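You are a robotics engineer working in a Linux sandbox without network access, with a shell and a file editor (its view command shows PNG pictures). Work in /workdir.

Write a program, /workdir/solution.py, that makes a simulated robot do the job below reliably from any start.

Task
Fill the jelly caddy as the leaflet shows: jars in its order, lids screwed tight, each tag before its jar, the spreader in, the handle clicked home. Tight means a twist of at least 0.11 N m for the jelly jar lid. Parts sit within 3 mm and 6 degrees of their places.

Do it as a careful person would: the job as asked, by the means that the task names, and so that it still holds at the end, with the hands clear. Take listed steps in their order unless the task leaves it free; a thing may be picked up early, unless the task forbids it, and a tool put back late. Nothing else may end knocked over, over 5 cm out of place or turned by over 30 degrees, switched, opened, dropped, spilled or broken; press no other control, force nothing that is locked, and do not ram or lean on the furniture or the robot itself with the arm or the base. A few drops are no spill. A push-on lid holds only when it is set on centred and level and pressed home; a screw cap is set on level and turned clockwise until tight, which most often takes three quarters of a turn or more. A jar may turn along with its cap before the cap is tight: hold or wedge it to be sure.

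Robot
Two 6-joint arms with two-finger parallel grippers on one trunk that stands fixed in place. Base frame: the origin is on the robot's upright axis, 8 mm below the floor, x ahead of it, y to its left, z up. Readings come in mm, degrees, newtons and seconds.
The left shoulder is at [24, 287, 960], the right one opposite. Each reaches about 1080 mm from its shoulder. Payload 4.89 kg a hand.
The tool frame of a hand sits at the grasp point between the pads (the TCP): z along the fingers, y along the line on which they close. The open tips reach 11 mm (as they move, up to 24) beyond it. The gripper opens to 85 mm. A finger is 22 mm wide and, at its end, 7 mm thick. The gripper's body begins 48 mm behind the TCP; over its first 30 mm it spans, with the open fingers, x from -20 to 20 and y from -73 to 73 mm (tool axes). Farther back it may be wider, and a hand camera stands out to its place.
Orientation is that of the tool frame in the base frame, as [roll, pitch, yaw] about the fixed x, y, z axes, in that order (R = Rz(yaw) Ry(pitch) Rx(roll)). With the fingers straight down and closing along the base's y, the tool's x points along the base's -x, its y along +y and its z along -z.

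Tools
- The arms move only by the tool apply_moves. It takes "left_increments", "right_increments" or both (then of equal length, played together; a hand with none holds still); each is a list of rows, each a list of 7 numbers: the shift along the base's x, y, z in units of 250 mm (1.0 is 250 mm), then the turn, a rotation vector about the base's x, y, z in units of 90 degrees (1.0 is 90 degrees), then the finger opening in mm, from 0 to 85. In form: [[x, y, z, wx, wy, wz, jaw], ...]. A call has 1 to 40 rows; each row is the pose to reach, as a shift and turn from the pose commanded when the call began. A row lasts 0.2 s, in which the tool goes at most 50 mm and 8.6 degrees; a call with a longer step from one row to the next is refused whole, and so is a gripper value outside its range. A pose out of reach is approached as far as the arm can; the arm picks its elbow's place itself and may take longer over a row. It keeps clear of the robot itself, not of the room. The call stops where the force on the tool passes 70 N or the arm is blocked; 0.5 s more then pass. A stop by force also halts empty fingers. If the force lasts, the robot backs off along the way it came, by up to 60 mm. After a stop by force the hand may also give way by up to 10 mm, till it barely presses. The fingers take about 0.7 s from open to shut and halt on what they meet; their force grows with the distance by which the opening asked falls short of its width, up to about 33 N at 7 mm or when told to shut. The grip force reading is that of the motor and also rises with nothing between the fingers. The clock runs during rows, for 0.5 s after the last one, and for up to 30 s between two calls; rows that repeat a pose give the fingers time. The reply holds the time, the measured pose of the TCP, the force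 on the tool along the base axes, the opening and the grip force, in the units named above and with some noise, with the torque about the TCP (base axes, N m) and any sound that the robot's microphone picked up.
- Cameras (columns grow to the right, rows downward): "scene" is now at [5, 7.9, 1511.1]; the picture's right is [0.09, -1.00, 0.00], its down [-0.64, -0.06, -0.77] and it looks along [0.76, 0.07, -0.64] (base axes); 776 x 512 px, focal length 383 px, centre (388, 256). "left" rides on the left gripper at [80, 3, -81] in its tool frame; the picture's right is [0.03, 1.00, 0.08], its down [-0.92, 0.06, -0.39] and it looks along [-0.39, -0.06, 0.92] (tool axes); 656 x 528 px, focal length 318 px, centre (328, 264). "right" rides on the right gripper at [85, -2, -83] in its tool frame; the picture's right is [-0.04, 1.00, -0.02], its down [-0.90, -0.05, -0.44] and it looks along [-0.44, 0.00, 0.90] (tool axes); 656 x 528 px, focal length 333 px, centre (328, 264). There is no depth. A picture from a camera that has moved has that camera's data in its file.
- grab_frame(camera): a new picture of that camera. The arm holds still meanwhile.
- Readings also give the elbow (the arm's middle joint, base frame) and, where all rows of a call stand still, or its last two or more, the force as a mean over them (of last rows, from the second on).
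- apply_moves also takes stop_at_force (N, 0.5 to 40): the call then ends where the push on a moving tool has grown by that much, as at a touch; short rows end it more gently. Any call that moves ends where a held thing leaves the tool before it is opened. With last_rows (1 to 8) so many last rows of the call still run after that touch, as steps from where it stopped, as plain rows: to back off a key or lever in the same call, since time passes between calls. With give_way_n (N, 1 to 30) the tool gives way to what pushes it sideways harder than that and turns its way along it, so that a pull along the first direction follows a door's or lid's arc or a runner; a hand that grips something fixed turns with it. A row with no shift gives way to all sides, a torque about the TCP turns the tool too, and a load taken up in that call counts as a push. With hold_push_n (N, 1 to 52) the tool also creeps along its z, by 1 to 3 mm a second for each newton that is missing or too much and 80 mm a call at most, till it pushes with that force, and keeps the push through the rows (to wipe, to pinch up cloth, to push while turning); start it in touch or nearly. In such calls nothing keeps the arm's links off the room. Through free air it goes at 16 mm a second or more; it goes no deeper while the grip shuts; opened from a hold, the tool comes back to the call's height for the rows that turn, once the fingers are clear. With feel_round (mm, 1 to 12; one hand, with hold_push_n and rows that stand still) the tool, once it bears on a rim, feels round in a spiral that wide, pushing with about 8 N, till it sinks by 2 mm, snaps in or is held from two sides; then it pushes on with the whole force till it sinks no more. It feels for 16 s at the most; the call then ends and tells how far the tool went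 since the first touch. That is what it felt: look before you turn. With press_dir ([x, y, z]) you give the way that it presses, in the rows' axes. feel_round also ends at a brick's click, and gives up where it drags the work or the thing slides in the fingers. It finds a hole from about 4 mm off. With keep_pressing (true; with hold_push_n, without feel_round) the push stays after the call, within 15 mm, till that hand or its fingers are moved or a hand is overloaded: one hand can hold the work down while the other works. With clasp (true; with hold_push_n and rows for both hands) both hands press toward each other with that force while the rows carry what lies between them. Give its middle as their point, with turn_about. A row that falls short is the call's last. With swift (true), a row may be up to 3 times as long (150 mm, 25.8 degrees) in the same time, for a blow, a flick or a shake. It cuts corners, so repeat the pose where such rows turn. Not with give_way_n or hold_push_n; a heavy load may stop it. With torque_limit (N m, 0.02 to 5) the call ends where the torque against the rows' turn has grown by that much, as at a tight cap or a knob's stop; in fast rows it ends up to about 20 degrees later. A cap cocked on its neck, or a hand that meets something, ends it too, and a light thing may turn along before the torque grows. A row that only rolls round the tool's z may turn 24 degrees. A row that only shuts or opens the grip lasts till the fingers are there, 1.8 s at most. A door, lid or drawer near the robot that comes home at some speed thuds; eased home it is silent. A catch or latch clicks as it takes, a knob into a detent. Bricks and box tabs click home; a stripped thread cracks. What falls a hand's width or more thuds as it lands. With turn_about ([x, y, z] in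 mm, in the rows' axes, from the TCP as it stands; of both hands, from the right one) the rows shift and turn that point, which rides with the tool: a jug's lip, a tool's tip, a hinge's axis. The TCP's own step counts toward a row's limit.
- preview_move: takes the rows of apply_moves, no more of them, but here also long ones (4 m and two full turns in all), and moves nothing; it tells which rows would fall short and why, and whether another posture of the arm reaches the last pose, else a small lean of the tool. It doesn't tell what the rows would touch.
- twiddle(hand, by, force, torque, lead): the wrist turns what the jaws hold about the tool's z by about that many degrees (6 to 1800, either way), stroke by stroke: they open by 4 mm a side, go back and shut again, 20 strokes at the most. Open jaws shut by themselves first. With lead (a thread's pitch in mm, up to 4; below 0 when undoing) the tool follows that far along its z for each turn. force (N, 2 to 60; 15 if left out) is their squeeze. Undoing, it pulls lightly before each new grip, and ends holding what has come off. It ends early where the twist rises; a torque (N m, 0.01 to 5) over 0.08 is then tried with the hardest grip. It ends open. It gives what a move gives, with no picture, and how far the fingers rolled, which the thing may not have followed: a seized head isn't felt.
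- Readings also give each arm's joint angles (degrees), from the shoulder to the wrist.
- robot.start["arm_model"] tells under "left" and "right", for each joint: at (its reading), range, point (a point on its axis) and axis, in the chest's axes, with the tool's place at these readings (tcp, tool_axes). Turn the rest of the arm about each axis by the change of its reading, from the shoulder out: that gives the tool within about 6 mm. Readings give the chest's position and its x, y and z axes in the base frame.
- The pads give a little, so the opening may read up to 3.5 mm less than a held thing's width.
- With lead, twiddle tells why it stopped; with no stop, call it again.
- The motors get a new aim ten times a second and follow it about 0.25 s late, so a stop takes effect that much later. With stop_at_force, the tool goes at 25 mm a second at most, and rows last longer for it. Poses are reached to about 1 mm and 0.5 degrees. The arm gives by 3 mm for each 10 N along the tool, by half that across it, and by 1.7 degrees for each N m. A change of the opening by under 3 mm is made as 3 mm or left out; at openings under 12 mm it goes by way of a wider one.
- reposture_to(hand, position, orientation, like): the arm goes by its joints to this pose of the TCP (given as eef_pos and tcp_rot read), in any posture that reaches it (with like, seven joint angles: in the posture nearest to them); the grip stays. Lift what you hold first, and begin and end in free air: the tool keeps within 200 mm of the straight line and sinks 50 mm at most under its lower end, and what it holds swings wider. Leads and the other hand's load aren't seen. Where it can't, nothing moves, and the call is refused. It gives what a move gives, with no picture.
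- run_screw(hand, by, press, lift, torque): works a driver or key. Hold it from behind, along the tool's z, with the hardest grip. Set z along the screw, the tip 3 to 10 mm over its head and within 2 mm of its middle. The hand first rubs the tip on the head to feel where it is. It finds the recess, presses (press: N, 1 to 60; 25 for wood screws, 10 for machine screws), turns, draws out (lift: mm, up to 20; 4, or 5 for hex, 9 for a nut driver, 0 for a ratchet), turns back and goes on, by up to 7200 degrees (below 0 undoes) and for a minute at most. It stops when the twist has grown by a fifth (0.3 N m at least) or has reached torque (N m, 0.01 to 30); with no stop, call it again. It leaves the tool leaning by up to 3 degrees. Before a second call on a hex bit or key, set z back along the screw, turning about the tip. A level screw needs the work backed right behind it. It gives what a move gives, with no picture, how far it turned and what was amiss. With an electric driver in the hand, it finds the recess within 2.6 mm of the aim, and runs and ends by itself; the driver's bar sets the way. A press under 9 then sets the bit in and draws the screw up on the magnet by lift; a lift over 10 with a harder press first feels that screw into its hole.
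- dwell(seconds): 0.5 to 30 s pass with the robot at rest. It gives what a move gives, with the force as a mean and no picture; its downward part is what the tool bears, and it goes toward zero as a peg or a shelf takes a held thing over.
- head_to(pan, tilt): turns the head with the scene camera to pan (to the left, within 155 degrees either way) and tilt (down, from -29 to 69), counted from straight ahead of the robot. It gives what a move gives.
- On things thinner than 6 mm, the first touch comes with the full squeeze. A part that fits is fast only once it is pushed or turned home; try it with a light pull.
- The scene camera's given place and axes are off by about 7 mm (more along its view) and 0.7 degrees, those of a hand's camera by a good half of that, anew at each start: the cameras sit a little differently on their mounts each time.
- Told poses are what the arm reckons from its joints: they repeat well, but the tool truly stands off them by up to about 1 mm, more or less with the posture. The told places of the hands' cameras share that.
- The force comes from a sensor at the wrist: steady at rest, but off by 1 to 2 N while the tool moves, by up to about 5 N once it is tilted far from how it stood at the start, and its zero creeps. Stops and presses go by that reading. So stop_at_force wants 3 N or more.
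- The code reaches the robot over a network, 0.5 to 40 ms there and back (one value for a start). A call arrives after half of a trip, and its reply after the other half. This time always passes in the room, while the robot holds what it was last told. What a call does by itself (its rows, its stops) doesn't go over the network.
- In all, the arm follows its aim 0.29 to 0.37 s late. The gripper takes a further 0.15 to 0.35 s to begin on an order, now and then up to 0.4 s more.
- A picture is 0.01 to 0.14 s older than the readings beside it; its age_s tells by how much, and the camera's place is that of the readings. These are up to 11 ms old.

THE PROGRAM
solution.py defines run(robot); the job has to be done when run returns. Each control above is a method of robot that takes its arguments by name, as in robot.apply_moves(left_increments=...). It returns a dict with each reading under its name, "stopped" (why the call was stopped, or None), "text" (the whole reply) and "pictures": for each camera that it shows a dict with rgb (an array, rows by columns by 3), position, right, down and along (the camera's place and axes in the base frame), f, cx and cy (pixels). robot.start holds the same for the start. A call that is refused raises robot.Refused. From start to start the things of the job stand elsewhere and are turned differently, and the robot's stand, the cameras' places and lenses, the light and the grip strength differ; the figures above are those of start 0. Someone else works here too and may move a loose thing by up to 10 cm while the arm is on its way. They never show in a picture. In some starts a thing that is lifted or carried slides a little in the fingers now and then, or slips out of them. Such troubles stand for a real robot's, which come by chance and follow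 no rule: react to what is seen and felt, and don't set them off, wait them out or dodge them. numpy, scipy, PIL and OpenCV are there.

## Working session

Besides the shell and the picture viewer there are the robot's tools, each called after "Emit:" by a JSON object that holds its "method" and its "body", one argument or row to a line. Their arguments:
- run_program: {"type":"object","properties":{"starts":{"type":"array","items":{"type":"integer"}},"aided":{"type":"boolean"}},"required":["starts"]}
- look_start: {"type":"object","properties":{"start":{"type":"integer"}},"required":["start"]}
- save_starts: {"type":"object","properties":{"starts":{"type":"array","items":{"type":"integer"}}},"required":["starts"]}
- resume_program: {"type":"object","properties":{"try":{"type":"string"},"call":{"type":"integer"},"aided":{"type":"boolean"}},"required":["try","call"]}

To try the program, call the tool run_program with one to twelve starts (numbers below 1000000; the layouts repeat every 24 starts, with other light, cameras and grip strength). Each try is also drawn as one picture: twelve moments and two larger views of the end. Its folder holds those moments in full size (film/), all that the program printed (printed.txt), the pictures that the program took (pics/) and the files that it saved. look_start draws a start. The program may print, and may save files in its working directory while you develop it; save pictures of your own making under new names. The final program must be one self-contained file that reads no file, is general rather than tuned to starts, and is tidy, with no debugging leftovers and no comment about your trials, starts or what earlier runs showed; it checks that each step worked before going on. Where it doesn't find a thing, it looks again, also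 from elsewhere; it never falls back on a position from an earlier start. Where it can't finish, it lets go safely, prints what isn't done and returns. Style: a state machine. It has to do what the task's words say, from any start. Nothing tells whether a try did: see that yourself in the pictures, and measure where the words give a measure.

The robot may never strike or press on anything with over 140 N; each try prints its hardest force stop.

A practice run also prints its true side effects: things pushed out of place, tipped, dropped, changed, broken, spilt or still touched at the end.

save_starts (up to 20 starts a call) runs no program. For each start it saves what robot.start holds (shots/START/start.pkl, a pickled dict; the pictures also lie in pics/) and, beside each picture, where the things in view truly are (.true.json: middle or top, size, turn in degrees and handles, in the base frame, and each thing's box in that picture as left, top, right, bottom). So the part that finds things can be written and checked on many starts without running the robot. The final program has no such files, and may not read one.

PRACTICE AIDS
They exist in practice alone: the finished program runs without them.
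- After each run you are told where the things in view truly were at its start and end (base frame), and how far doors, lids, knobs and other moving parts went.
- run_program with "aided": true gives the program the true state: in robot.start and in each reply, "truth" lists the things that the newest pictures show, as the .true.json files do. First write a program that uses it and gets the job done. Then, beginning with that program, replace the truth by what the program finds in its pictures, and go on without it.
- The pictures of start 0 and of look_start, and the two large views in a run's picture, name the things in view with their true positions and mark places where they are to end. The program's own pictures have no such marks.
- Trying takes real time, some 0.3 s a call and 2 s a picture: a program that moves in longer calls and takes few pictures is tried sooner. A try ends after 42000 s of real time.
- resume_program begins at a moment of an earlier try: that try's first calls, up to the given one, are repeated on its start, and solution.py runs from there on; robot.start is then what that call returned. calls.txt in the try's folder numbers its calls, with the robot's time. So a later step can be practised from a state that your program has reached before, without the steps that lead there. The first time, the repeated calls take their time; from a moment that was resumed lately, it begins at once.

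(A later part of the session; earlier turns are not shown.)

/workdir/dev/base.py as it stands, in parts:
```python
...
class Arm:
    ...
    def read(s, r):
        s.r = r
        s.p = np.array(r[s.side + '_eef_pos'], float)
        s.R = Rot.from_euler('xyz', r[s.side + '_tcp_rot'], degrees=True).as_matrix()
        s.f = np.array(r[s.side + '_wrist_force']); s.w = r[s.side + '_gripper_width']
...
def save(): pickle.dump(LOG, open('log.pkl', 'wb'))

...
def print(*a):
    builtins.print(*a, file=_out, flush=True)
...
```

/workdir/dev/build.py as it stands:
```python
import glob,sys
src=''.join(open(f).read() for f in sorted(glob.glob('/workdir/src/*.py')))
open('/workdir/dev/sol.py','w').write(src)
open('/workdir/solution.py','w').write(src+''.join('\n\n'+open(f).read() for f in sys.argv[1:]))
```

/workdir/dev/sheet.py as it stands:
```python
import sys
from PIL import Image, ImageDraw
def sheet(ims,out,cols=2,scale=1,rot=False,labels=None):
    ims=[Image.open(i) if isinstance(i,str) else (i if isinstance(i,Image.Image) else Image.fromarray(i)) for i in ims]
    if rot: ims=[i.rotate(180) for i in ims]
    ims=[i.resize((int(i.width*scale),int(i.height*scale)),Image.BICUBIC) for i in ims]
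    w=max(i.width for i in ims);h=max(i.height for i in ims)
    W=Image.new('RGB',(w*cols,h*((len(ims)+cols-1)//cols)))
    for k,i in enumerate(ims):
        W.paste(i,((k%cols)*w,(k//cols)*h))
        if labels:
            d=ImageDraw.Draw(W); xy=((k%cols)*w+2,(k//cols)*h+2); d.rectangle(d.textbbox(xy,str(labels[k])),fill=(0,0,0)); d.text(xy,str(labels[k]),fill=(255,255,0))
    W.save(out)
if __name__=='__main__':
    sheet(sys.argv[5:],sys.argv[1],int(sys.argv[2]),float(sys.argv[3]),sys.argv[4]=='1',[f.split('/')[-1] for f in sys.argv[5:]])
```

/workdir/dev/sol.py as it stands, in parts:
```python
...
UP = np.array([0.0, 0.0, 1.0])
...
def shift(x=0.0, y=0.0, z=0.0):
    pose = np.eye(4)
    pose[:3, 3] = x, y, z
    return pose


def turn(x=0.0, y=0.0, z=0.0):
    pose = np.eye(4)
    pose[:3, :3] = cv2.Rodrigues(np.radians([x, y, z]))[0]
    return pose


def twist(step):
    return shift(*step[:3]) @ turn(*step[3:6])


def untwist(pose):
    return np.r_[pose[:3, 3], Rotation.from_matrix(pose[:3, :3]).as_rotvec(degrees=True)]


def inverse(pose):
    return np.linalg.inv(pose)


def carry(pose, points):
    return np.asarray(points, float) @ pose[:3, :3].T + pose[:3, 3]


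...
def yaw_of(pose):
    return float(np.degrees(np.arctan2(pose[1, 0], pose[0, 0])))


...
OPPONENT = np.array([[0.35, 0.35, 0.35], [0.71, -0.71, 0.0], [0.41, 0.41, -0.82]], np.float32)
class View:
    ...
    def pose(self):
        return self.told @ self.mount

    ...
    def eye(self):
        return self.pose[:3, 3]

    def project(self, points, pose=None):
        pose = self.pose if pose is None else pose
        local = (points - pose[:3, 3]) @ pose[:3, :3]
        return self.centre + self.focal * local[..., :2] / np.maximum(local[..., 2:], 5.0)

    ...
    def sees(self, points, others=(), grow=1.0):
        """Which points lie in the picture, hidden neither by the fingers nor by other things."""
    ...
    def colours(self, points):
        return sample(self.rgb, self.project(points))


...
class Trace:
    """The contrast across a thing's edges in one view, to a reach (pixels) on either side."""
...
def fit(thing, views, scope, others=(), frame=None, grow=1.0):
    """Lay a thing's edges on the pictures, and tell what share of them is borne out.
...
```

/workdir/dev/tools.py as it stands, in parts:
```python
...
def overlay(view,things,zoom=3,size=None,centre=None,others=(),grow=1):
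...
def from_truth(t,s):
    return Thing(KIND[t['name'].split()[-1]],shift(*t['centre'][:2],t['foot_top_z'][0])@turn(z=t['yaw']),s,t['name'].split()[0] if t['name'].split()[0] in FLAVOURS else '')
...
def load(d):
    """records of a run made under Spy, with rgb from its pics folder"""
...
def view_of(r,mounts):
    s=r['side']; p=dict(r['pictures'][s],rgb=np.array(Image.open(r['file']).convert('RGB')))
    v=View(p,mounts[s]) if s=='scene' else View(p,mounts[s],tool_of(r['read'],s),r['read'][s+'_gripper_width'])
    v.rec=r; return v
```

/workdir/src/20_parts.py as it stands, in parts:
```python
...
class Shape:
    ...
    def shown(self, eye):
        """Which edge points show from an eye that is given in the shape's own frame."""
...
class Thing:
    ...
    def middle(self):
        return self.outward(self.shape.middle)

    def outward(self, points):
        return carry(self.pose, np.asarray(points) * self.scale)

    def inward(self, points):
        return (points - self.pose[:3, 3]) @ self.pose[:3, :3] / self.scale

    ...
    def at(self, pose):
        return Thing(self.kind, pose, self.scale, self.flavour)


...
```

View /workdir/v/a.png

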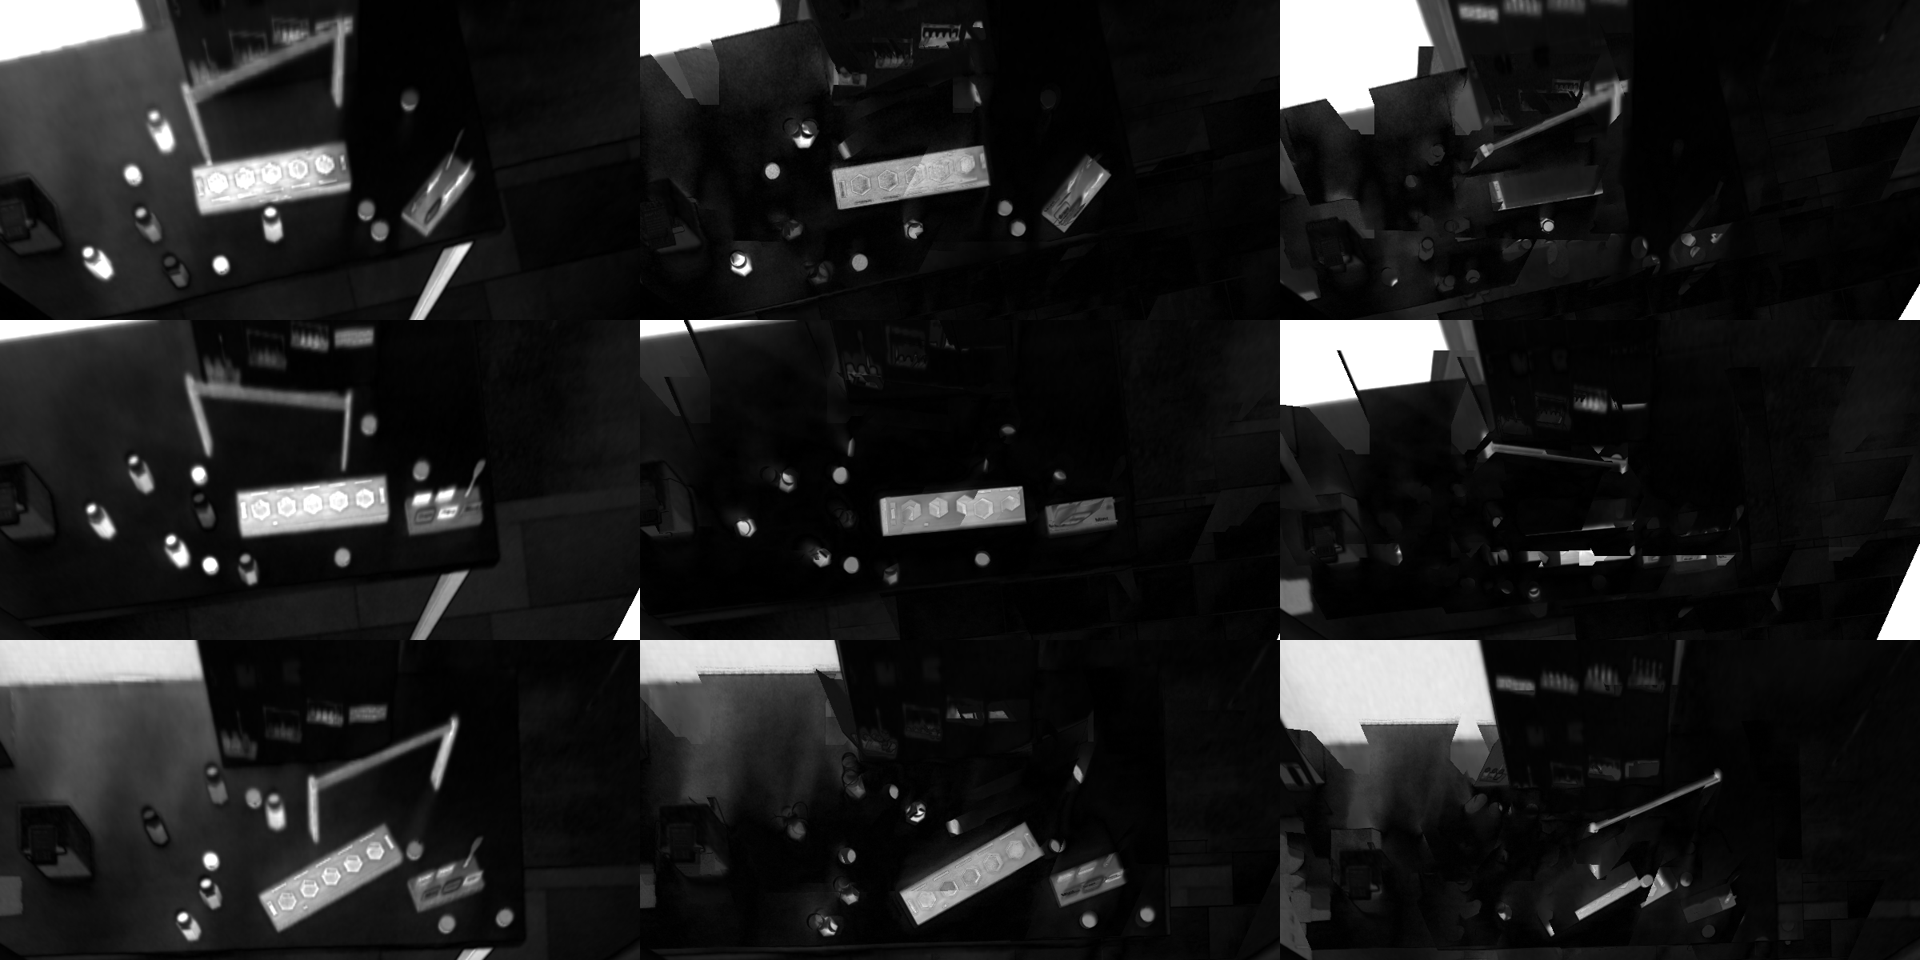

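```bash
cd /workdir && cat > src/40_search.py <<'E'


# ---------------------------------------------------------------- finding things

class Plan:
    """The edges that several views agree on in a level plane, over an area (low, high)."""

    def __init__(self, views, area, z, cell):
        self.low, self.cell = np.array(area[0], float), cell
        size = np.ceil((area[1] - self.low) / cell / 4).astype(int) * 4
        cells = np.moveaxis(np.indices(size), 0, 2) * cell + self.low
        points = np.dstack([cells, np.full(size, z)])
        total, count = np.zeros(size, complex), np.zeros(size)
        for view in views:
            seen = view.sees(points[2::4, 2::4].reshape(-1, 3), grow=3)
            seen = np.kron(seen.reshape(size // 4), np.ones((4, 4)))
            colour = cv2.GaussianBlur(view.colours(points), (0, 0), 0.7)
            along_x, along_y = np.gradient(colour @ OPPONENT.T, axis=(0, 1))
            doubled = ((along_x + 1j * along_y) ** 2).sum(axis=2) / (colour.max(axis=2) + 25) ** 2
            total += seen * doubled / (np.abs(doubled) + 0.05 ** 2)
            count += seen
        self.field = (total / (count + 0.5)).astype(np.complex64)

    def match(self, points, tangents):
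        """How well an outline fits with its origin at each cell."""
        cells = np.rint(points[:, :2] / self.cell).astype(int)
        half = np.abs(cells).max(axis=0)
        kernel = np.zeros(2 * half + 1, np.complex64)
        np.add.at(kernel, tuple((cells + half).T), -(tangents[:, 0] + 1j * tangents[:, 1]) ** 2)
        return sum(cv2.filter2D(part(self.field), -1, part(kernel), borderType=cv2.BORDER_CONSTANT)
                   for part in (np.real, np.imag)) / len(points)


def candidates(thing, views, area, level, count):
    """The likeliest poses of a thing, by its edges at a level.

    The thing is given over the origin, resting as it is looked for.
    """
    shape = thing.shape
    points, tangents = thing.outward(shape.points), shape.tangents @ thing.pose[:3, :3].T
    chosen = (shape.shown(thing.inward(1e4 * UP)) & (np.abs(points[:, 2] - level) < 4)
              & (np.abs(tangents[:, 2]) < 0.3))
    points, tangents = points[chosen], tangents[chosen]
    plan = Plan(views, area, level, 3.0 if shape.radius > 60 else 2.0)
    round_outline = np.ptp(np.linalg.norm(points[:, :2], axis=1)) < 1
    best, yaws = np.full(plan.field.shape, -1.0), np.zeros(plan.field.shape)
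    for yaw in np.arange(0, 180, 180 if round_outline else 100 * plan.cell / shape.radius):
        score = plan.match(carry(turn(z=yaw), points), carry(turn(z=yaw), tangents))
        yaws[score > best] = yaw
        best = np.maximum(best, score)
    peaks = np.argwhere(best == cv2.dilate(best, np.ones((13, 13))))
    peaks = peaks[np.argsort(-best[tuple(peaks.T)])[:count]]
    return [(best[tuple(peak)], shift(*(plan.low + plan.cell * peak)) @ turn(z=yaws[tuple(peak)]) @ thing.pose)
            for peak in peaks]
E
python3 dev/build.py; cat >> dev/tools.py <<'E'
def truths(R):
    out={}
    for r in R:
        for t in r['truth'] or []: out[(t['name'],tuple(np.round(np.array(t['centre'])/3)))]=t
    return list(out.values())
S8=(24,1,2,3,28,5,6,7,8,9,10,11)
E
cat > dev/t7.py <<'E'
from tools import *
import time
for s in S8:
    st,R=load(f'008_start{s}'); M={k:np.eye(4) for k in('scene','left','right')}
    V=[view_of(r,M) for r in R if r['tag'] in('scene','survey')]
    T=truths(R); cad=[t for t in T if t['name']=='jelly caddy'][0]; z=cad['foot_top_z'][0]; sc=cad['size'][0]/373
    area=np.array([(450,-850),(1250,850)])
    for kind,views,zz,scale,level,n in (('caddy',V[:1],725,1,21,3),('holder',V,z,sc,15.8,3),('handle',V,z,sc,114,3),('jar',V,z,sc,58,8),('lid',V,z,sc,10,8)):
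        t0=time.time()
        C=candidates(Thing(kind,shift(z=zz),scale),views,area,zz+level*scale,n)
        tr=[t['centre'][:2] for t in T if t['name'].split()[-1]==kind] or [(0,0)]
        print(s,kind,' '.join(f"{v:.2f}/{min(np.linalg.norm(p[:2,3]-c) for c in tr):.0f}" for v,p in C),f'{time.time()-t0:.1f}s')
E
export OMP_NUM_THREADS=1 OPENBLAS_NUM_THREADS=1; time python3 dev/t7.py
```

```text
24 caddy 0.40/23 0.31/75 0.30/62 3.0s
24 holder 0.39/834 0.38/769 0.35/840 1.6s
24 handle 0.42/762 0.39/978 0.39/726 3.2s
24 jar 0.52/3 0.48/4 0.47/4 0.44/1 0.35/3 0.28/402 0.25/84 0.24/43 0.8s
24 lid 0.55/3 0.52/4 0.52/3 0.50/1 0.44/258 0.37/164 0.31/200 0.31/301 0.8s
1 caddy 0.42/16 0.30/79 0.30/52 2.9s
1 holder 0.36/856 0.33/677 0.33/680 1.5s
1 handle 0.39/924 0.35/532 0.33/1358 3.2s
1 jar 0.45/3 0.39/1 0.37/4 0.34/5 0.33/2 0.27/263 0.26/309 0.25/285 0.9s
1 lid 0.51/1 0.50/7 0.50/6 0.40/197 0.33/5 0.28/225 0.27/354 0.27/334 0.9s
2 caddy 0.33/6 0.27/71 0.27/62 3.4s
2 holder 0.43/818 0.41/825 0.41/826 1.5s
2 handle 0.39/948 0.35/747 0.35/1142 3.0s
2 jar 0.61/4 0.61/2 0.58/3 0.52/2 0.51/4 0.36/353 0.30/171 0.25/265 0.7s
2 lid 0.66/5 0.63/313 0.60/3 0.58/1 0.43/1 0.37/199 0.35/159 0.32/219 0.7s
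3 caddy 0.32/18 0.26/54 0.25/77 3.2s
3 holder 0.45/844 0.39/757 0.37/769 1.6s
3 handle 0.42/858 0.39/914 0.39/897 3.1s
3 jar 0.36/6 0.34/6 0.31/7 0.26/78 0.25/211 0.23/507 0.22/575 0.22/446 0.8s
3 lid 0.52/10 0.47/10 0.44/187 0.42/8 0.40/9 0.39/270 0.38/275 0.38/235 0.9s
28 caddy 0.36/4 0.31/71 0.30/63 3.0s
28 holder 0.36/851 0.34/1169 0.31/803 1.6s
28 handle 0.40/1286 0.35/723 0.32/1328 3.1s
28 jar 0.65/4 0.63/3 0.63/4 0.62/2 0.61/4 0.29/357 0.27/426 0.26/109 0.8s
28 lid 0.60/4 0.57/238 0.55/0 0.44/1 0.40/2 0.35/311 0.34/136 0.33/258 0.8s
5 caddy 0.35/14 0.27/79 0.27/50 3.1s
5 holder 0.43/847 0.39/827 0.35/822 1.6s
5 handle 0.38/928 0.37/1324 0.34/738 3.2s
5 jar 0.42/3 0.42/3 0.35/1 0.33/2 0.32/2 0.28/430 0.28/426 0.27/287 0.8s
5 lid 0.52/4 0.51/1 0.48/1 0.42/127 0.38/243 0.35/187 0.32/114 0.30/140 0.7s
6 caddy 0.36/13 0.30/73 0.29/61 2.3s
6 holder 0.40/659 0.39/708 0.36/708 1.4s
6 handle 0.52/1158 0.52/1146 0.44/808 3.0s
6 jar 0.49/4 0.43/4 0.42/3 0.41/2 0.38/3 0.34/112 0.27/191 0.26/719 0.7s
6 lid 0.57/338 0.51/3 0.50/3 0.49/2 0.42/141 0.40/153 0.37/194 0.37/197 0.9s
7 caddy 0.37/9 0.30/58 0.28/72 2.8s
7 holder 0.45/895 0.39/842 0.38/840 1.5s
7 handle 0.38/1344 0.37/947 0.35/1195 2.4s
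7 jar 0.48/5 0.47/6 0.46/6 0.40/4 0.33/577 0.31/12 0.30/614 0.29/412 0.6s
7 lid 0.64/222 0.62/6 0.56/6 0.47/2 0.44/2 0.32/207 0.32/254 0.30/175 0.6s
8 caddy 0.42/21 0.29/62 0.27/75 3.0s
8 holder 0.39/817 0.36/764 0.36/773 1.4s
8 handle 0.37/639 0.35/1200 0.32/916 2.6s
8 jar 0.50/9 0.46/8 0.45/11 0.44/10 0.40/7 0.30/251 0.29/195 0.27/81 0.7s
8 lid 0.62/217 0.56/11 0.48/5 0.41/1 0.34/203 0.32/6 0.31/133 0.31/146 0.7s
9 caddy 0.30/4 0.26/61 0.25/71 2.6s
9 holder 0.41/695 0.40/723 0.40/713 1.3s
9 handle 0.50/844 0.38/1208 0.34/588 2.7s
9 jar 0.55/7 0.53/7 0.51/6 0.50/7 0.47/6 0.29/559 0.28/208 0.27/248 0.7s
9 lid 0.62/236 0.62/6 0.62/6 0.61/6 0.60/4 0.42/227 0.41/284 0.39/308 0.7s
10 caddy 0.34/14 0.26/75 0.26/55 2.2s
10 holder 0.37/726 0.33/643 0.32/695 1.3s
10 handle 0.54/1314 0.54/1275 0.49/857 2.8s
10 jar 0.58/9 0.55/11 0.54/9 0.53/8 0.37/9 0.32/208 0.28/212 0.27/350 0.7s
10 lid 0.56/105 0.55/3 0.53/10 0.53/166 0.51/259 0.51/4 0.51/223 0.51/228 0.8s
11 caddy 0.38/4 0.27/67 0.26/63 2.6s
11 holder 0.47/815 0.43/862 0.41/859 1.3s
11 handle 0.49/1236 0.49/1223 0.44/842 2.7s
11 jar 0.55/4 0.51/2 0.49/4 0.47/1 0.42/4 0.29/225 0.28/216 0.27/256 0.7s
11 lid 0.65/1 0.64/3 0.62/4 0.60/3 0.46/134 0.46/143 0.42/165 0.41/158 0.7s
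real	1m48.471s
user	1m47.115s
sys	0m1.607s
```

```bash
cd /workdir && cat > src/35_calibration.py <<'E'


class Calibration:
    """Finds how the hand cameras sit, and the caddy's pose and scale, from views of the caddy."""

    # For each camera: the mount's shift and turn, its arm's offset, the bleed of edges (pixels).
    SPREAD = np.array([6, 6, 6, 0.6, 0.6, 0.6, 0.2, 0.2, 0.2, 0.3])

    def __init__(self, caddy, mounts):
        self.caddy, self.mounts = caddy, mounts
        self.values = np.r_[caddy.pose[:3, 3], yaw_of(caddy.pose), 100 * caddy.scale,
                            np.zeros(len(mounts) * len(self.SPREAD))]

    def apply(self, values):
        self.caddy.pose, self.caddy.scale = shift(*values[:3]) @ turn(z=values[3]), values[4] / 100
        cameras = values[5:].reshape(len(self.mounts), -1)
        for mount, camera in zip(self.mounts, cameras):
            mount[:] = twist(camera)
        return cameras

    def errors(self, values, matches):
        cameras = self.apply(values)
        errors = [(0.15 * cameras / self.SPREAD).ravel()]
        for trace, offsets, clear in matches:
            camera = next(c for c, mount in zip(cameras, self.mounts) if mount is trace.view.mount)
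            moved = trace.view.project(self.caddy.outward(trace.local) + camera[6:9]) - trace.pixels
            errors.append(clear * ((moved * trace.across).sum(axis=1) + camera[9] - offsets))
        return np.concatenate(errors)

    def solve(self, traces):
        matches = [(trace, *trace.peaks(1.5)) for trace in traces]
        self.values = least_squares(self.errors, self.values, args=(matches,), loss="soft_l1",
                                    f_scale=0.3, x_scale="jac", ftol=1e-5).x
        self.apply(self.values)

    def run(self, views):
        """Tells which of the views agree with the outcome."""
        traces = []
        for view in views:
            guess = self.caddy.at(self.caddy.pose)
            if fit(guess, [view], (22, 22, 16, 0.7, 0.7, 2)) > 0.35:
                traces.append(Trace(guess, view, 4))
                self.solve(traces)
        for _ in range(3):
            self.solve([Trace(self.caddy, trace.view, 4) for trace in traces])
        return [fit(self.caddy.at(self.caddy.pose), [view], (0.05, 0.05, 0, 0, 0, 0)) for view in views]
E
python3 dev/build.py; cat > dev/t8.py <<'E'
from tools import *
import time
for s in map(int,sys.argv[1:]):
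    st,R=load(f'008_start{s}'); M={k:np.eye(4) for k in('scene','left','right')}
    V=[view_of(r,M) for r in R]; t0=time.time()
    T=truths(R); cads=[t for t in T if t['name']=='jelly caddy']; cad=cads[0]; tc=from_truth(cad,cad['size'][0]/373)
    area=np.array([(450,-850),(1250,850)])
    C=candidates(Thing('caddy',shift(z=730)),V[:1],area,751,3)
    cal=[v for v in V if v.rec['tag']=='cal']
    G=[Thing('caddy',p@turn(z=f)) for _,p in C for f in (0,180)]
    sup=[fit(g,cal[1:2],(25,25,30,0,0,4)) for g in G]; caddy=G[np.argmax(sup)]
    K=Calibration(caddy,[M['right'],M['left']]); ok=K.run(cal)
    print(s,len(cads),np.array(sup),np.array(ok),f'{time.time()-t0:.0f}s')
    print('    err',untwist(inverse(tc.pose)@caddy.pose),round(caddy.scale/tc.scale,4),K.values[5:15],K.values[15:])
    pickle.dump((M,caddy.pose,caddy.scale),open(f'/workdir/runs/008_start{s}/cal.pkl','wb'))
E
export OMP_NUM_THREADS=1 OPENBLAS_NUM_THREADS=1; (python3 dev/t8.py 24 1 2 3 28 5 > /tmp/a &  python3 dev/t8.py 6 7 8 9 10 11 >/tmp/b; wait); cat /tmp/a /tmp/b
```

```text
24 1 [0.68 0.92 0.55 0.75 0.5  0.64] [0.9  0.9  0.9  0.46 0.04 0.14 0.11 0.05 0.08 0.05 0.05 0.04] 5s
    err [ 11.73   8.17  76.59   0.     0.   -11.2 ] 0.7808 [13.64 27.7  -6.71  0.62 -5.37  9.67 -0.    0.    0.   -0.28] [ 0. -0.  0. -0.  0. -0.  0. -0.  0. -0.]
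1 1 [0.6  0.85 0.22 0.62 0.43 0.58] [0.77 0.79 0.76 0.86 0.86 0.83 0.88 0.87 0.86 0.89 0.92 0.84] 7s
    err [-0.07  0.97  0.23  0.    0.   -0.17] 1.0003 [-4.67 -0.58 -4.    0.25 -0.06  0.1   0.26  0.47 -0.28 -0.4 ] [ 2.83  2.94  5.9   0.34 -0.27 -0.35 -0.26 -0.47  0.28 -0.18]
2 1 [0.57 0.88 0.42 0.62 0.41 0.61] [0.88 0.88 0.86 0.88 0.89 0.89 0.89 0.88 0.92 0.88 0.91 0.9 ] 7s
    err [ 0.71 -0.34 -0.21  0.    0.    0.03] 1.0006 [ 0.04 -2.52 -7.37 -0.12 -0.12 -0.11 -0.07  0.01 -0.06 -0.34] [ 2.22  2.75 -3.23  0.37  0.22  0.22  0.07 -0.01  0.06 -0.31]
3 1 [0.29 0.86 0.26 0.63 0.28 0.75] [0.89 0.88 0.86 0.88 0.91 0.9  0.87 0.88 0.88 0.88 0.91 0.91] 7s
    err [ 0.33 -0.68 -0.22  0.    0.    0.45] 1.0028 [-4.96  2.64  4.45 -0.49  0.39  0.21  0.18  0.09 -0.26 -0.29] [  1.94   0.7  -12.65   0.09   0.19  -0.42  -0.18  -0.09   0.26  -0.34]
28 1 [0.95 0.62 0.68 0.47 0.65 0.44] [0.94 0.95 0.92 0.95 0.94 0.93 0.89 0.92 0.91 0.92 0.94 0.93] 7s
    err [ 0.49 -0.67  0.06  0.    0.   -0.11] 1.0021 [ 0.37  1.39  3.39  0.21  0.05 -0.15  0.14  0.04  0.05 -0.11] [ 3.56  2.24 -1.77  0.47 -0.05  0.05 -0.14 -0.04 -0.05 -0.22]
5 1 [0.63 0.9  0.47 0.62 0.54 0.76] [0.9  0.9  0.93 0.89 0.86 0.9  0.9  0.89 0.9  0.84 0.88 0.86] 7s
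    err [-0.05  0.33  0.05  0.    0.   -0.2 ] 1.0021 [-0.76  2.03  3.82  0.13 -0.1  -0.19  0.   -0.09  0.49 -0.21] [ 2.6  -3.15 -6.   -0.42 -0.25 -0.41 -0.    0.09 -0.49 -0.24]
6 1 [0.6  0.83 0.47 0.61 0.49 0.63] [0.9  0.89 0.88 0.85 0.9  0.88 0.85 0.87 0.9  0.84 0.86 0.84] 7s
    err [-0.53  0.02  0.08  0.    0.    0.03] 1.0004 [-3.67  2.29 -5.46 -0.05  0.66  0.35 -0.37  0.01 -0.12 -0.24] [ 0.68  3.72  3.88  0.28 -0.1   0.12  0.37 -0.01  0.12 -0.27]
7 1 [0.65 0.89 0.48 0.62 0.48 0.61] [0.85 0.8  0.82 0.8  0.77 0.84 0.92 0.83 0.87 0.78 0.7  0.77] 7s
    err [ 0.15  0.58 -0.12  0.    0.    0.41] 1.0019 [ 2.96  1.68 -0.04 -0.04  0.07  0.5  -0.17  0.28 -0.84 -0.31] [ 0.83 -1.52 -0.67 -0.66  0.43  0.33  0.17 -0.28  0.85 -0.16]
8 1 [0.93 0.61 0.65 0.44 0.64 0.19] [0.88 0.93 0.89 0.91 0.93 0.92 0.81 0.86 0.84 0.86 0.89 0.85] 6s
    err [-0.44  0.16 -0.02  0.    0.    0.18] 1.0006 [ 0.3  -1.56 -5.79 -0.18 -0.05 -0.06 -0.05  0.2  -0.1  -0.22] [ 4.14 -6.62  2.88  0.28  0.42  0.12  0.05 -0.2   0.1  -0.4 ]
9 1 [0.59 0.87 0.41 0.64 0.46 0.61] [0.86 0.83 0.8  0.82 0.86 0.84 0.79 0.82 0.84 0.83 0.85 0.85] 8s
    err [-0.03  0.31  0.32  0.    0.    0.33] 1.0 [-4.34  1.2  -1.78 -0.25 -0.    0.18  0.02 -0.43 -0.01 -0.33] [-4.46 -0.32 -1.17 -0.14 -0.13  0.09 -0.02  0.43  0.01 -0.37]
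10 1 [0.89 0.57 0.63 0.41 0.66 0.43] [0.87 0.9  0.87 0.91 0.88 0.89 0.88 0.92 0.91 0.9  0.91 0.91] 5s
    err [-0.2   0.3  -0.33  0.    0.    0.49] 1.0012 [-1.84  0.83 -1.87 -0.24  0.45  0.09  0.16 -0.18  0.15 -0.26] [-3.77  0.95  5.14 -0.36 -0.82 -0.57 -0.16  0.18 -0.15 -0.21]
11 1 [0.66 0.94 0.47 0.65 0.48 0.65] [0.93 0.94 0.89 0.89 0.95 0.93 0.83 0.86 0.86 0.89 0.88 0.86] 7s
    err [0.12 0.16 0.2  0.   0.   0.33] 1.0006 [ 0.39 -0.42 -6.46  0.08  0.25  0.06  0.28  0.22 -0.1  -0.12] [ 0.18 -0.25  3.39 -0.01 -0.   -0.04 -0.28 -0.22  0.1  -0.35]
```

```bash
cd /workdir && python3 - <<'E'
p='src/35_calibration.py'; s=open(p).read()
s=s.replace("0.2, 0.2, 0.2, 0.3])","0.4, 0.4, 0.4, 0.3])")
s=s.replace("errors = [(0.15 * cameras / self.SPREAD).ravel()]","errors = []")
s=s.replace("        return np.concatenate(errors)\n","""        errors = np.concatenate(errors)
        return np.r_[errors / (1 + (errors / 0.4) ** 2) ** 0.25, (cameras / self.SPREAD).ravel(),
                     (self.caddy.scale - 1) / 0.03]
""")
s=s.replace('''args=(matches,), loss="soft_l1",
                                    f_scale=0.3, x_scale="jac", ftol=1e-5).x''','''args=(matches,), x_scale="jac",
                                    ftol=1e-5).x''')
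open(p,'w').write(s)
E
python3 dev/build.py;export OMP_NUM_THREADS=1 OPENBLAS_NUM_THREADS=1; (python3 dev/t8.py 24 1 2 3 28 5 > /tmp/a &  python3 dev/t8.py 6 7 8 9 10 11 >/tmp/b; wait); cat /tmp/a /tmp/b | cut -c1-110
```

```text
24 1 [0.68 0.92 0.55 0.75 0.5  0.64] [0.9  0.85 0.87 0.84 0.83 0.87 0.84 0.89 0.91 0.9  0.82 0.89] 7s
    err [ 0.44  0.57  0.44  0.    0.   -0.29] 1.0023 [ 1.58  2.62  1.26  0.02  0.07  0.11  0.05  0.31  0.49 -0
1 1 [0.6  0.85 0.22 0.62 0.43 0.58] [0.77 0.79 0.77 0.86 0.86 0.83 0.88 0.87 0.87 0.89 0.92 0.84] 6s
    err [-0.07  0.97  0.25  0.    0.   -0.17] 1.0002 [-4.67 -0.6  -3.99  0.24 -0.05  0.09  0.26  0.46 -0.26 -0
2 1 [0.57 0.88 0.42 0.62 0.41 0.61] [0.88 0.88 0.86 0.88 0.89 0.89 0.89 0.88 0.92 0.88 0.91 0.9 ] 5s
    err [ 0.71 -0.34 -0.21  0.    0.    0.03] 1.0006 [ 0.03 -2.54 -7.37 -0.13 -0.11 -0.11 -0.07  0.02 -0.05 -0
3 1 [0.29 0.86 0.26 0.63 0.28 0.75] [0.9  0.88 0.87 0.88 0.91 0.9  0.87 0.88 0.89 0.88 0.91 0.91] 6s
    err [ 0.32 -0.67 -0.23  0.    0.    0.46] 1.0028 [-4.96  2.64  4.44 -0.49  0.39  0.21  0.18  0.09 -0.24 -0
28 1 [0.95 0.62 0.68 0.47 0.65 0.44] [0.94 0.95 0.92 0.95 0.94 0.93 0.89 0.92 0.91 0.92 0.94 0.93] 7s
    err [ 0.49 -0.67  0.06  0.    0.   -0.11] 1.0021 [ 0.36  1.38  3.4   0.21  0.05 -0.15  0.14  0.03  0.05 -0
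5 1 [0.63 0.9  0.47 0.62 0.54 0.76] [0.91 0.9  0.93 0.89 0.86 0.91 0.9  0.89 0.9  0.84 0.88 0.86] 7s
    err [-0.05  0.33  0.06  0.    0.   -0.2 ] 1.002 [-0.76  2.02  3.84  0.13 -0.1  -0.18  0.01 -0.09  0.46 -0.
6 1 [0.6  0.83 0.47 0.61 0.49 0.63] [0.9  0.89 0.88 0.85 0.9  0.88 0.85 0.87 0.9  0.84 0.86 0.84] 7s
    err [-0.53  0.02  0.09  0.    0.    0.03] 1.0004 [-3.65  2.28 -5.47 -0.05  0.66  0.35 -0.36  0.02 -0.11 -0
7 1 [0.65 0.89 0.48 0.62 0.48 0.61] [0.85 0.81 0.83 0.81 0.78 0.85 0.92 0.84 0.88 0.79 0.72 0.79] 7s
    err [ 0.15  0.59 -0.11  0.    0.    0.41] 1.0019 [ 2.96  1.66 -0.1  -0.05  0.07  0.5  -0.18  0.28 -0.76 -0
8 1 [0.93 0.61 0.65 0.44 0.64 0.19] [0.88 0.93 0.89 0.91 0.93 0.92 0.81 0.86 0.84 0.86 0.89 0.86] 7s
    err [-0.44  0.16 -0.02  0.    0.    0.18] 1.0005 [ 0.29 -1.56 -5.79 -0.18 -0.05 -0.06 -0.05  0.19 -0.09 -0
9 1 [0.59 0.87 0.41 0.64 0.46 0.61] [0.87 0.83 0.8  0.82 0.86 0.84 0.8  0.82 0.84 0.83 0.85 0.85] 7s
    err [-0.03  0.32  0.31  0.    0.    0.34] 1.0001 [-4.35  1.19 -1.79 -0.25  0.    0.17  0.02 -0.42 -0.   -0
10 1 [0.89 0.57 0.63 0.41 0.66 0.43] [0.87 0.9  0.87 0.9  0.88 0.9  0.88 0.92 0.91 0.9  0.91 0.92] 7s
    err [-0.2   0.3  -0.34  0.    0.    0.49] 1.0012 [-1.82  0.84 -1.87 -0.24  0.44  0.09  0.16 -0.17  0.13 -0
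11 1 [0.66 0.94 0.47 0.65 0.48 0.65] [0.93 0.94 0.89 0.89 0.95 0.93 0.83 0.86 0.86 0.89 0.88 0.86] 7s
    err [0.11 0.16 0.2  0.   0.   0.33] 1.0006 [ 0.38 -0.42 -6.45  0.08  0.25  0.06  0.27  0.21 -0.09 -0.11] [
```

```bash
cd /workdir && cat >> dev/tools.py <<'E'
def calibrated(s,tags=('survey','cal')):
    st,R=load(f'008_start{s}'); M,pose,sc=pickle.load(open(f'/workdir/runs/008_start{s}/cal.pkl','rb'))
    return [view_of(r,M) for r in R if r['tag'] in tags],Thing('caddy',pose,sc),view_of(R[0],M),truths(R)
E
cat > dev/t7.py <<'E'
from tools import *
import time
for s in map(int,sys.argv[1:]):
    V,caddy,scene,T=calibrated(s); z=caddy.pose[2,3]; sc=caddy.scale
    area=np.array([(450,-850),(1250,850)]); known=[caddy]
    for kind,level,n,m in (('holder',15.8,6,1),('handle',114,6,1),('jar',58,8,5),('lid',10,8,5)):
        t0=time.time()
        C=candidates(Thing(kind,shift(z=z),sc),V,area,z+level*sc,n); t1=time.time()
        G=[Thing(kind,p,sc) for _,p in C]; sup=[]
        for g in G:
            near=sorted([v for v in V if v.sees(g.middle[None])[0]],key=lambda v:np.linalg.norm(v.eye-g.middle))[:6]
            sup.append(fit(g,near,(5,5,0,0,0,{'jar':30,'lid':0}.get(kind,2)),known) if near else 0)
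        known+=[G[i] for i in np.argsort(sup)[::-1][:m]]
        print(s,kind,' '.join(f"{v:.2f}/{u:.2f}" for (v,p),u in zip(C,sup)),f'{t1-t0:.1f}s {time.time()-t1:.1f}s')
    Image.fromarray(overlay(scene,known,1.5,(420,200))).save(f'/workdir/v/s{s}.png')
E
cat > dev/par.sh <<'E'
export OMP_NUM_THREADS=1 OPENBLAS_NUM_THREADS=1; cd /workdir; python3 dev/build.py
(python3 $1 24 1 2 3 28 5 > /tmp/a 2>&1 &  python3 $1 6 7 8 9 10 11 >/tmp/b 2>&1; wait); cat /tmp/a /tmp/b
python3 dev/sheet.py v/a.png ${2:-3} 1 0 v/s{24,1,2,3,28,5,6,7,8,9,10,11}.png
E
bash dev/par.sh dev/t7.py
```

```text
24 holder 0.47/0.66 0.43/0.00 0.42/0.29 0.41/0.29 0.40/0.00 0.40/0.32 2.1s 0.6s
24 handle 0.48/0.23 0.48/0.20 0.45/0.24 0.41/0.20 0.37/0.27 0.36/0.26 3.7s 0.7s
24 jar 0.70/0.64 0.66/0.64 0.57/0.64 0.50/0.65 0.29/0.57 0.25/0.28 0.25/0.24 0.22/0.32 1.6s 1.2s
24 lid 0.74/0.73 0.71/0.80 0.69/0.77 0.64/0.78 0.42/0.00 0.42/0.00 0.40/0.00 0.39/0.00 1.5s 0.4s
1 holder 0.44/0.45 0.43/0.36 0.43/0.00 0.43/0.00 0.42/0.31 0.38/0.67 1.9s 0.5s
1 handle 0.42/0.32 0.41/0.36 0.40/0.37 0.39/0.19 0.39/0.18 0.39/0.35 3.6s 0.7s
1 jar 0.58/0.64 0.56/0.66 0.48/0.68 0.45/0.66 0.33/0.55 0.28/0.27 0.25/0.30 0.24/0.19 1.5s 1.1s
1 lid 0.74/0.67 0.67/0.82 0.63/0.86 0.53/0.68 0.47/0.72 0.40/0.00 0.38/0.00 0.38/0.00 1.7s 0.7s
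2 holder 0.52/0.75 0.43/0.59 0.43/0.44 0.43/0.47 0.42/0.00 0.42/0.21 2.1s 0.6s
2 handle 0.37/0.54 0.35/0.14 0.35/0.15 0.34/0.34 0.31/0.15 0.31/0.19 3.8s 0.9s
2 jar 0.62/0.72 0.61/0.70 0.54/0.71 0.50/0.75 0.45/0.67 0.34/0.43 0.26/0.29 0.24/0.35 1.7s 1.0s
2 lid 0.72/0.79 0.71/0.77 0.69/0.79 0.66/0.76 0.48/0.77 0.36/0.00 0.35/0.00 0.35/0.00 1.7s 0.7s
3 holder 0.53/0.77 0.44/0.71 0.42/0.28 0.42/0.39 0.41/0.00 0.41/0.23 2.0s 0.4s
3 handle 0.53/0.79 0.51/0.40 0.46/0.46 0.46/0.29 0.46/0.28 0.46/0.43 3.3s 0.6s
3 jar 0.60/0.74 0.60/0.54 0.54/0.66 0.44/0.71 0.37/0.64 0.28/0.18 0.27/0.22 0.25/0.28 1.6s 1.3s
3 lid 0.64/0.83 0.57/0.78 0.52/0.83 0.50/0.77 0.48/0.72 0.39/0.00 0.38/0.00 0.38/0.00 1.9s 0.7s
28 holder 0.45/0.70 0.40/0.00 0.40/0.00 0.39/0.25 0.38/0.00 0.37/0.37 2.2s 0.3s
28 handle 0.45/0.21 0.42/0.29 0.38/0.24 0.37/0.26 0.36/0.39 0.36/0.52 3.4s 0.4s
28 jar 0.71/0.65 0.64/0.63 0.55/0.67 0.53/0.72 0.51/0.72 0.30/0.11 0.23/0.30 0.21/0.25 1.2s 1.0s
28 lid 0.78/0.79 0.66/0.82 0.65/0.79 0.64/0.82 0.60/0.76 0.39/0.00 0.37/0.00 0.36/0.00 1.7s 0.8s
5 holder 0.53/0.69 0.44/0.00 0.44/0.56 0.43/0.38 0.41/0.22 0.39/0.38 2.2s 0.7s
5 handle 0.51/0.52 0.44/0.22 0.39/0.75 0.38/0.20 0.36/0.25 0.36/0.30 4.1s 0.7s
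5 jar 0.67/0.58 0.64/0.67 0.63/0.59 0.58/0.67 0.44/0.65 0.29/0.16 0.26/0.21 0.25/0.15 1.8s 1.3s
5 lid 0.81/0.76 0.73/0.81 0.63/0.81 0.60/0.80 0.55/0.83 0.42/0.00 0.42/0.00 0.39/0.00 1.6s 0.7s
6 holder 0.52/0.76 0.44/0.58 0.44/0.72 0.43/0.25 0.43/0.00 0.42/0.23 2.2s 0.4s
6 handle 0.50/0.39 0.44/0.78 0.43/0.23 0.37/0.14 0.37/0.17 0.37/0.14 3.8s 0.8s
6 jar 0.64/0.66 0.53/0.70 0.49/0.50 0.38/0.64 0.35/0.67 0.35/0.25 0.32/0.27 0.28/0.13 1.7s 1.2s
6 lid 0.78/0.75 0.69/0.81 0.66/0.81 0.64/0.80 0.63/0.80 0.44/0.00 0.41/0.00 0.39/0.00 1.7s 0.7s
7 holder 0.56/0.76 0.44/0.35 0.42/0.71 0.42/0.56 0.41/0.73 0.41/0.30 2.0s 0.5s
7 handle 0.48/0.37 0.40/0.35 0.40/0.44 0.40/0.66 0.37/0.33 0.37/0.24 3.8s 1.0s
7 jar 0.63/0.60 0.53/0.66 0.51/0.66 0.47/0.26 0.39/0.63 0.29/0.57 0.25/0.23 0.25/0.43 1.8s 1.0s
7 lid 0.79/0.67 0.77/0.77 0.73/0.79 0.62/0.77 0.52/0.79 0.37/0.50 0.36/0.00 0.35/0.00 1.3s 0.4s
8 holder 0.49/0.70 0.41/0.00 0.41/0.39 0.40/0.00 0.40/0.31 0.40/0.29 2.0s 0.3s
8 handle 0.47/0.52 0.45/0.23 0.43/0.29 0.39/0.75 0.36/0.32 0.36/0.32 2.7s 0.8s
8 jar 0.63/0.62 0.56/0.59 0.52/0.62 0.50/0.57 0.47/0.59 0.23/0.14 0.21/0.34 0.20/0.08 1.3s 0.9s
8 lid 0.75/0.74 0.75/0.72 0.68/0.68 0.63/0.77 0.49/0.76 0.38/0.00 0.38/0.00 0.36/0.00 1.6s 0.5s
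9 holder 0.54/0.73 0.43/0.45 0.41/0.00 0.41/0.63 0.41/0.54 0.41/0.48 1.8s 0.4s
9 handle 0.49/0.20 0.48/0.32 0.47/0.46 0.42/0.36 0.41/0.24 0.40/0.20 3.2s 0.7s
9 jar 0.63/0.62 0.50/0.65 0.50/0.62 0.47/0.59 0.43/0.61 0.33/0.26 0.32/0.28 0.30/0.24 1.8s 1.2s
9 lid 0.68/0.79 0.66/0.79 0.60/0.77 0.59/0.71 0.55/0.79 0.47/0.00 0.46/0.00 0.42/0.00 1.3s 0.5s
10 holder 0.49/0.75 0.38/0.31 0.38/0.30 0.38/0.33 0.36/0.47 0.35/0.33 2.0s 0.6s
10 handle 0.55/0.22 0.46/0.81 0.40/0.35 0.39/0.15 0.37/0.26 0.37/0.42 3.5s 0.9s
10 jar 0.68/0.73 0.57/0.69 0.56/0.67 0.50/0.65 0.42/0.72 0.36/0.27 0.25/0.34 0.25/0.50 1.5s 1.0s
10 lid 0.76/0.78 0.72/0.79 0.71/0.78 0.63/0.77 0.53/0.78 0.43/0.00 0.42/0.00 0.40/0.00 1.9s 0.6s
11 holder 0.50/0.77 0.42/0.36 0.41/0.55 0.41/0.28 0.40/0.37 0.39/0.50 2.2s 0.6s
11 handle 0.47/0.74 0.45/0.29 0.45/0.26 0.44/0.26 0.44/0.22 0.43/0.24 3.7s 0.7s
11 jar 0.65/0.65 0.64/0.67 0.62/0.64 0.54/0.64 0.34/0.66 0.26/0.34 0.24/0.22 0.24/0.17 1.7s 1.1s
11 lid 0.81/0.79 0.80/0.73 0.75/0.85 0.73/0.84 0.60/0.83 0.43/0.00 0.41/0.00 0.39/0.00 1.7s 0.7s
```

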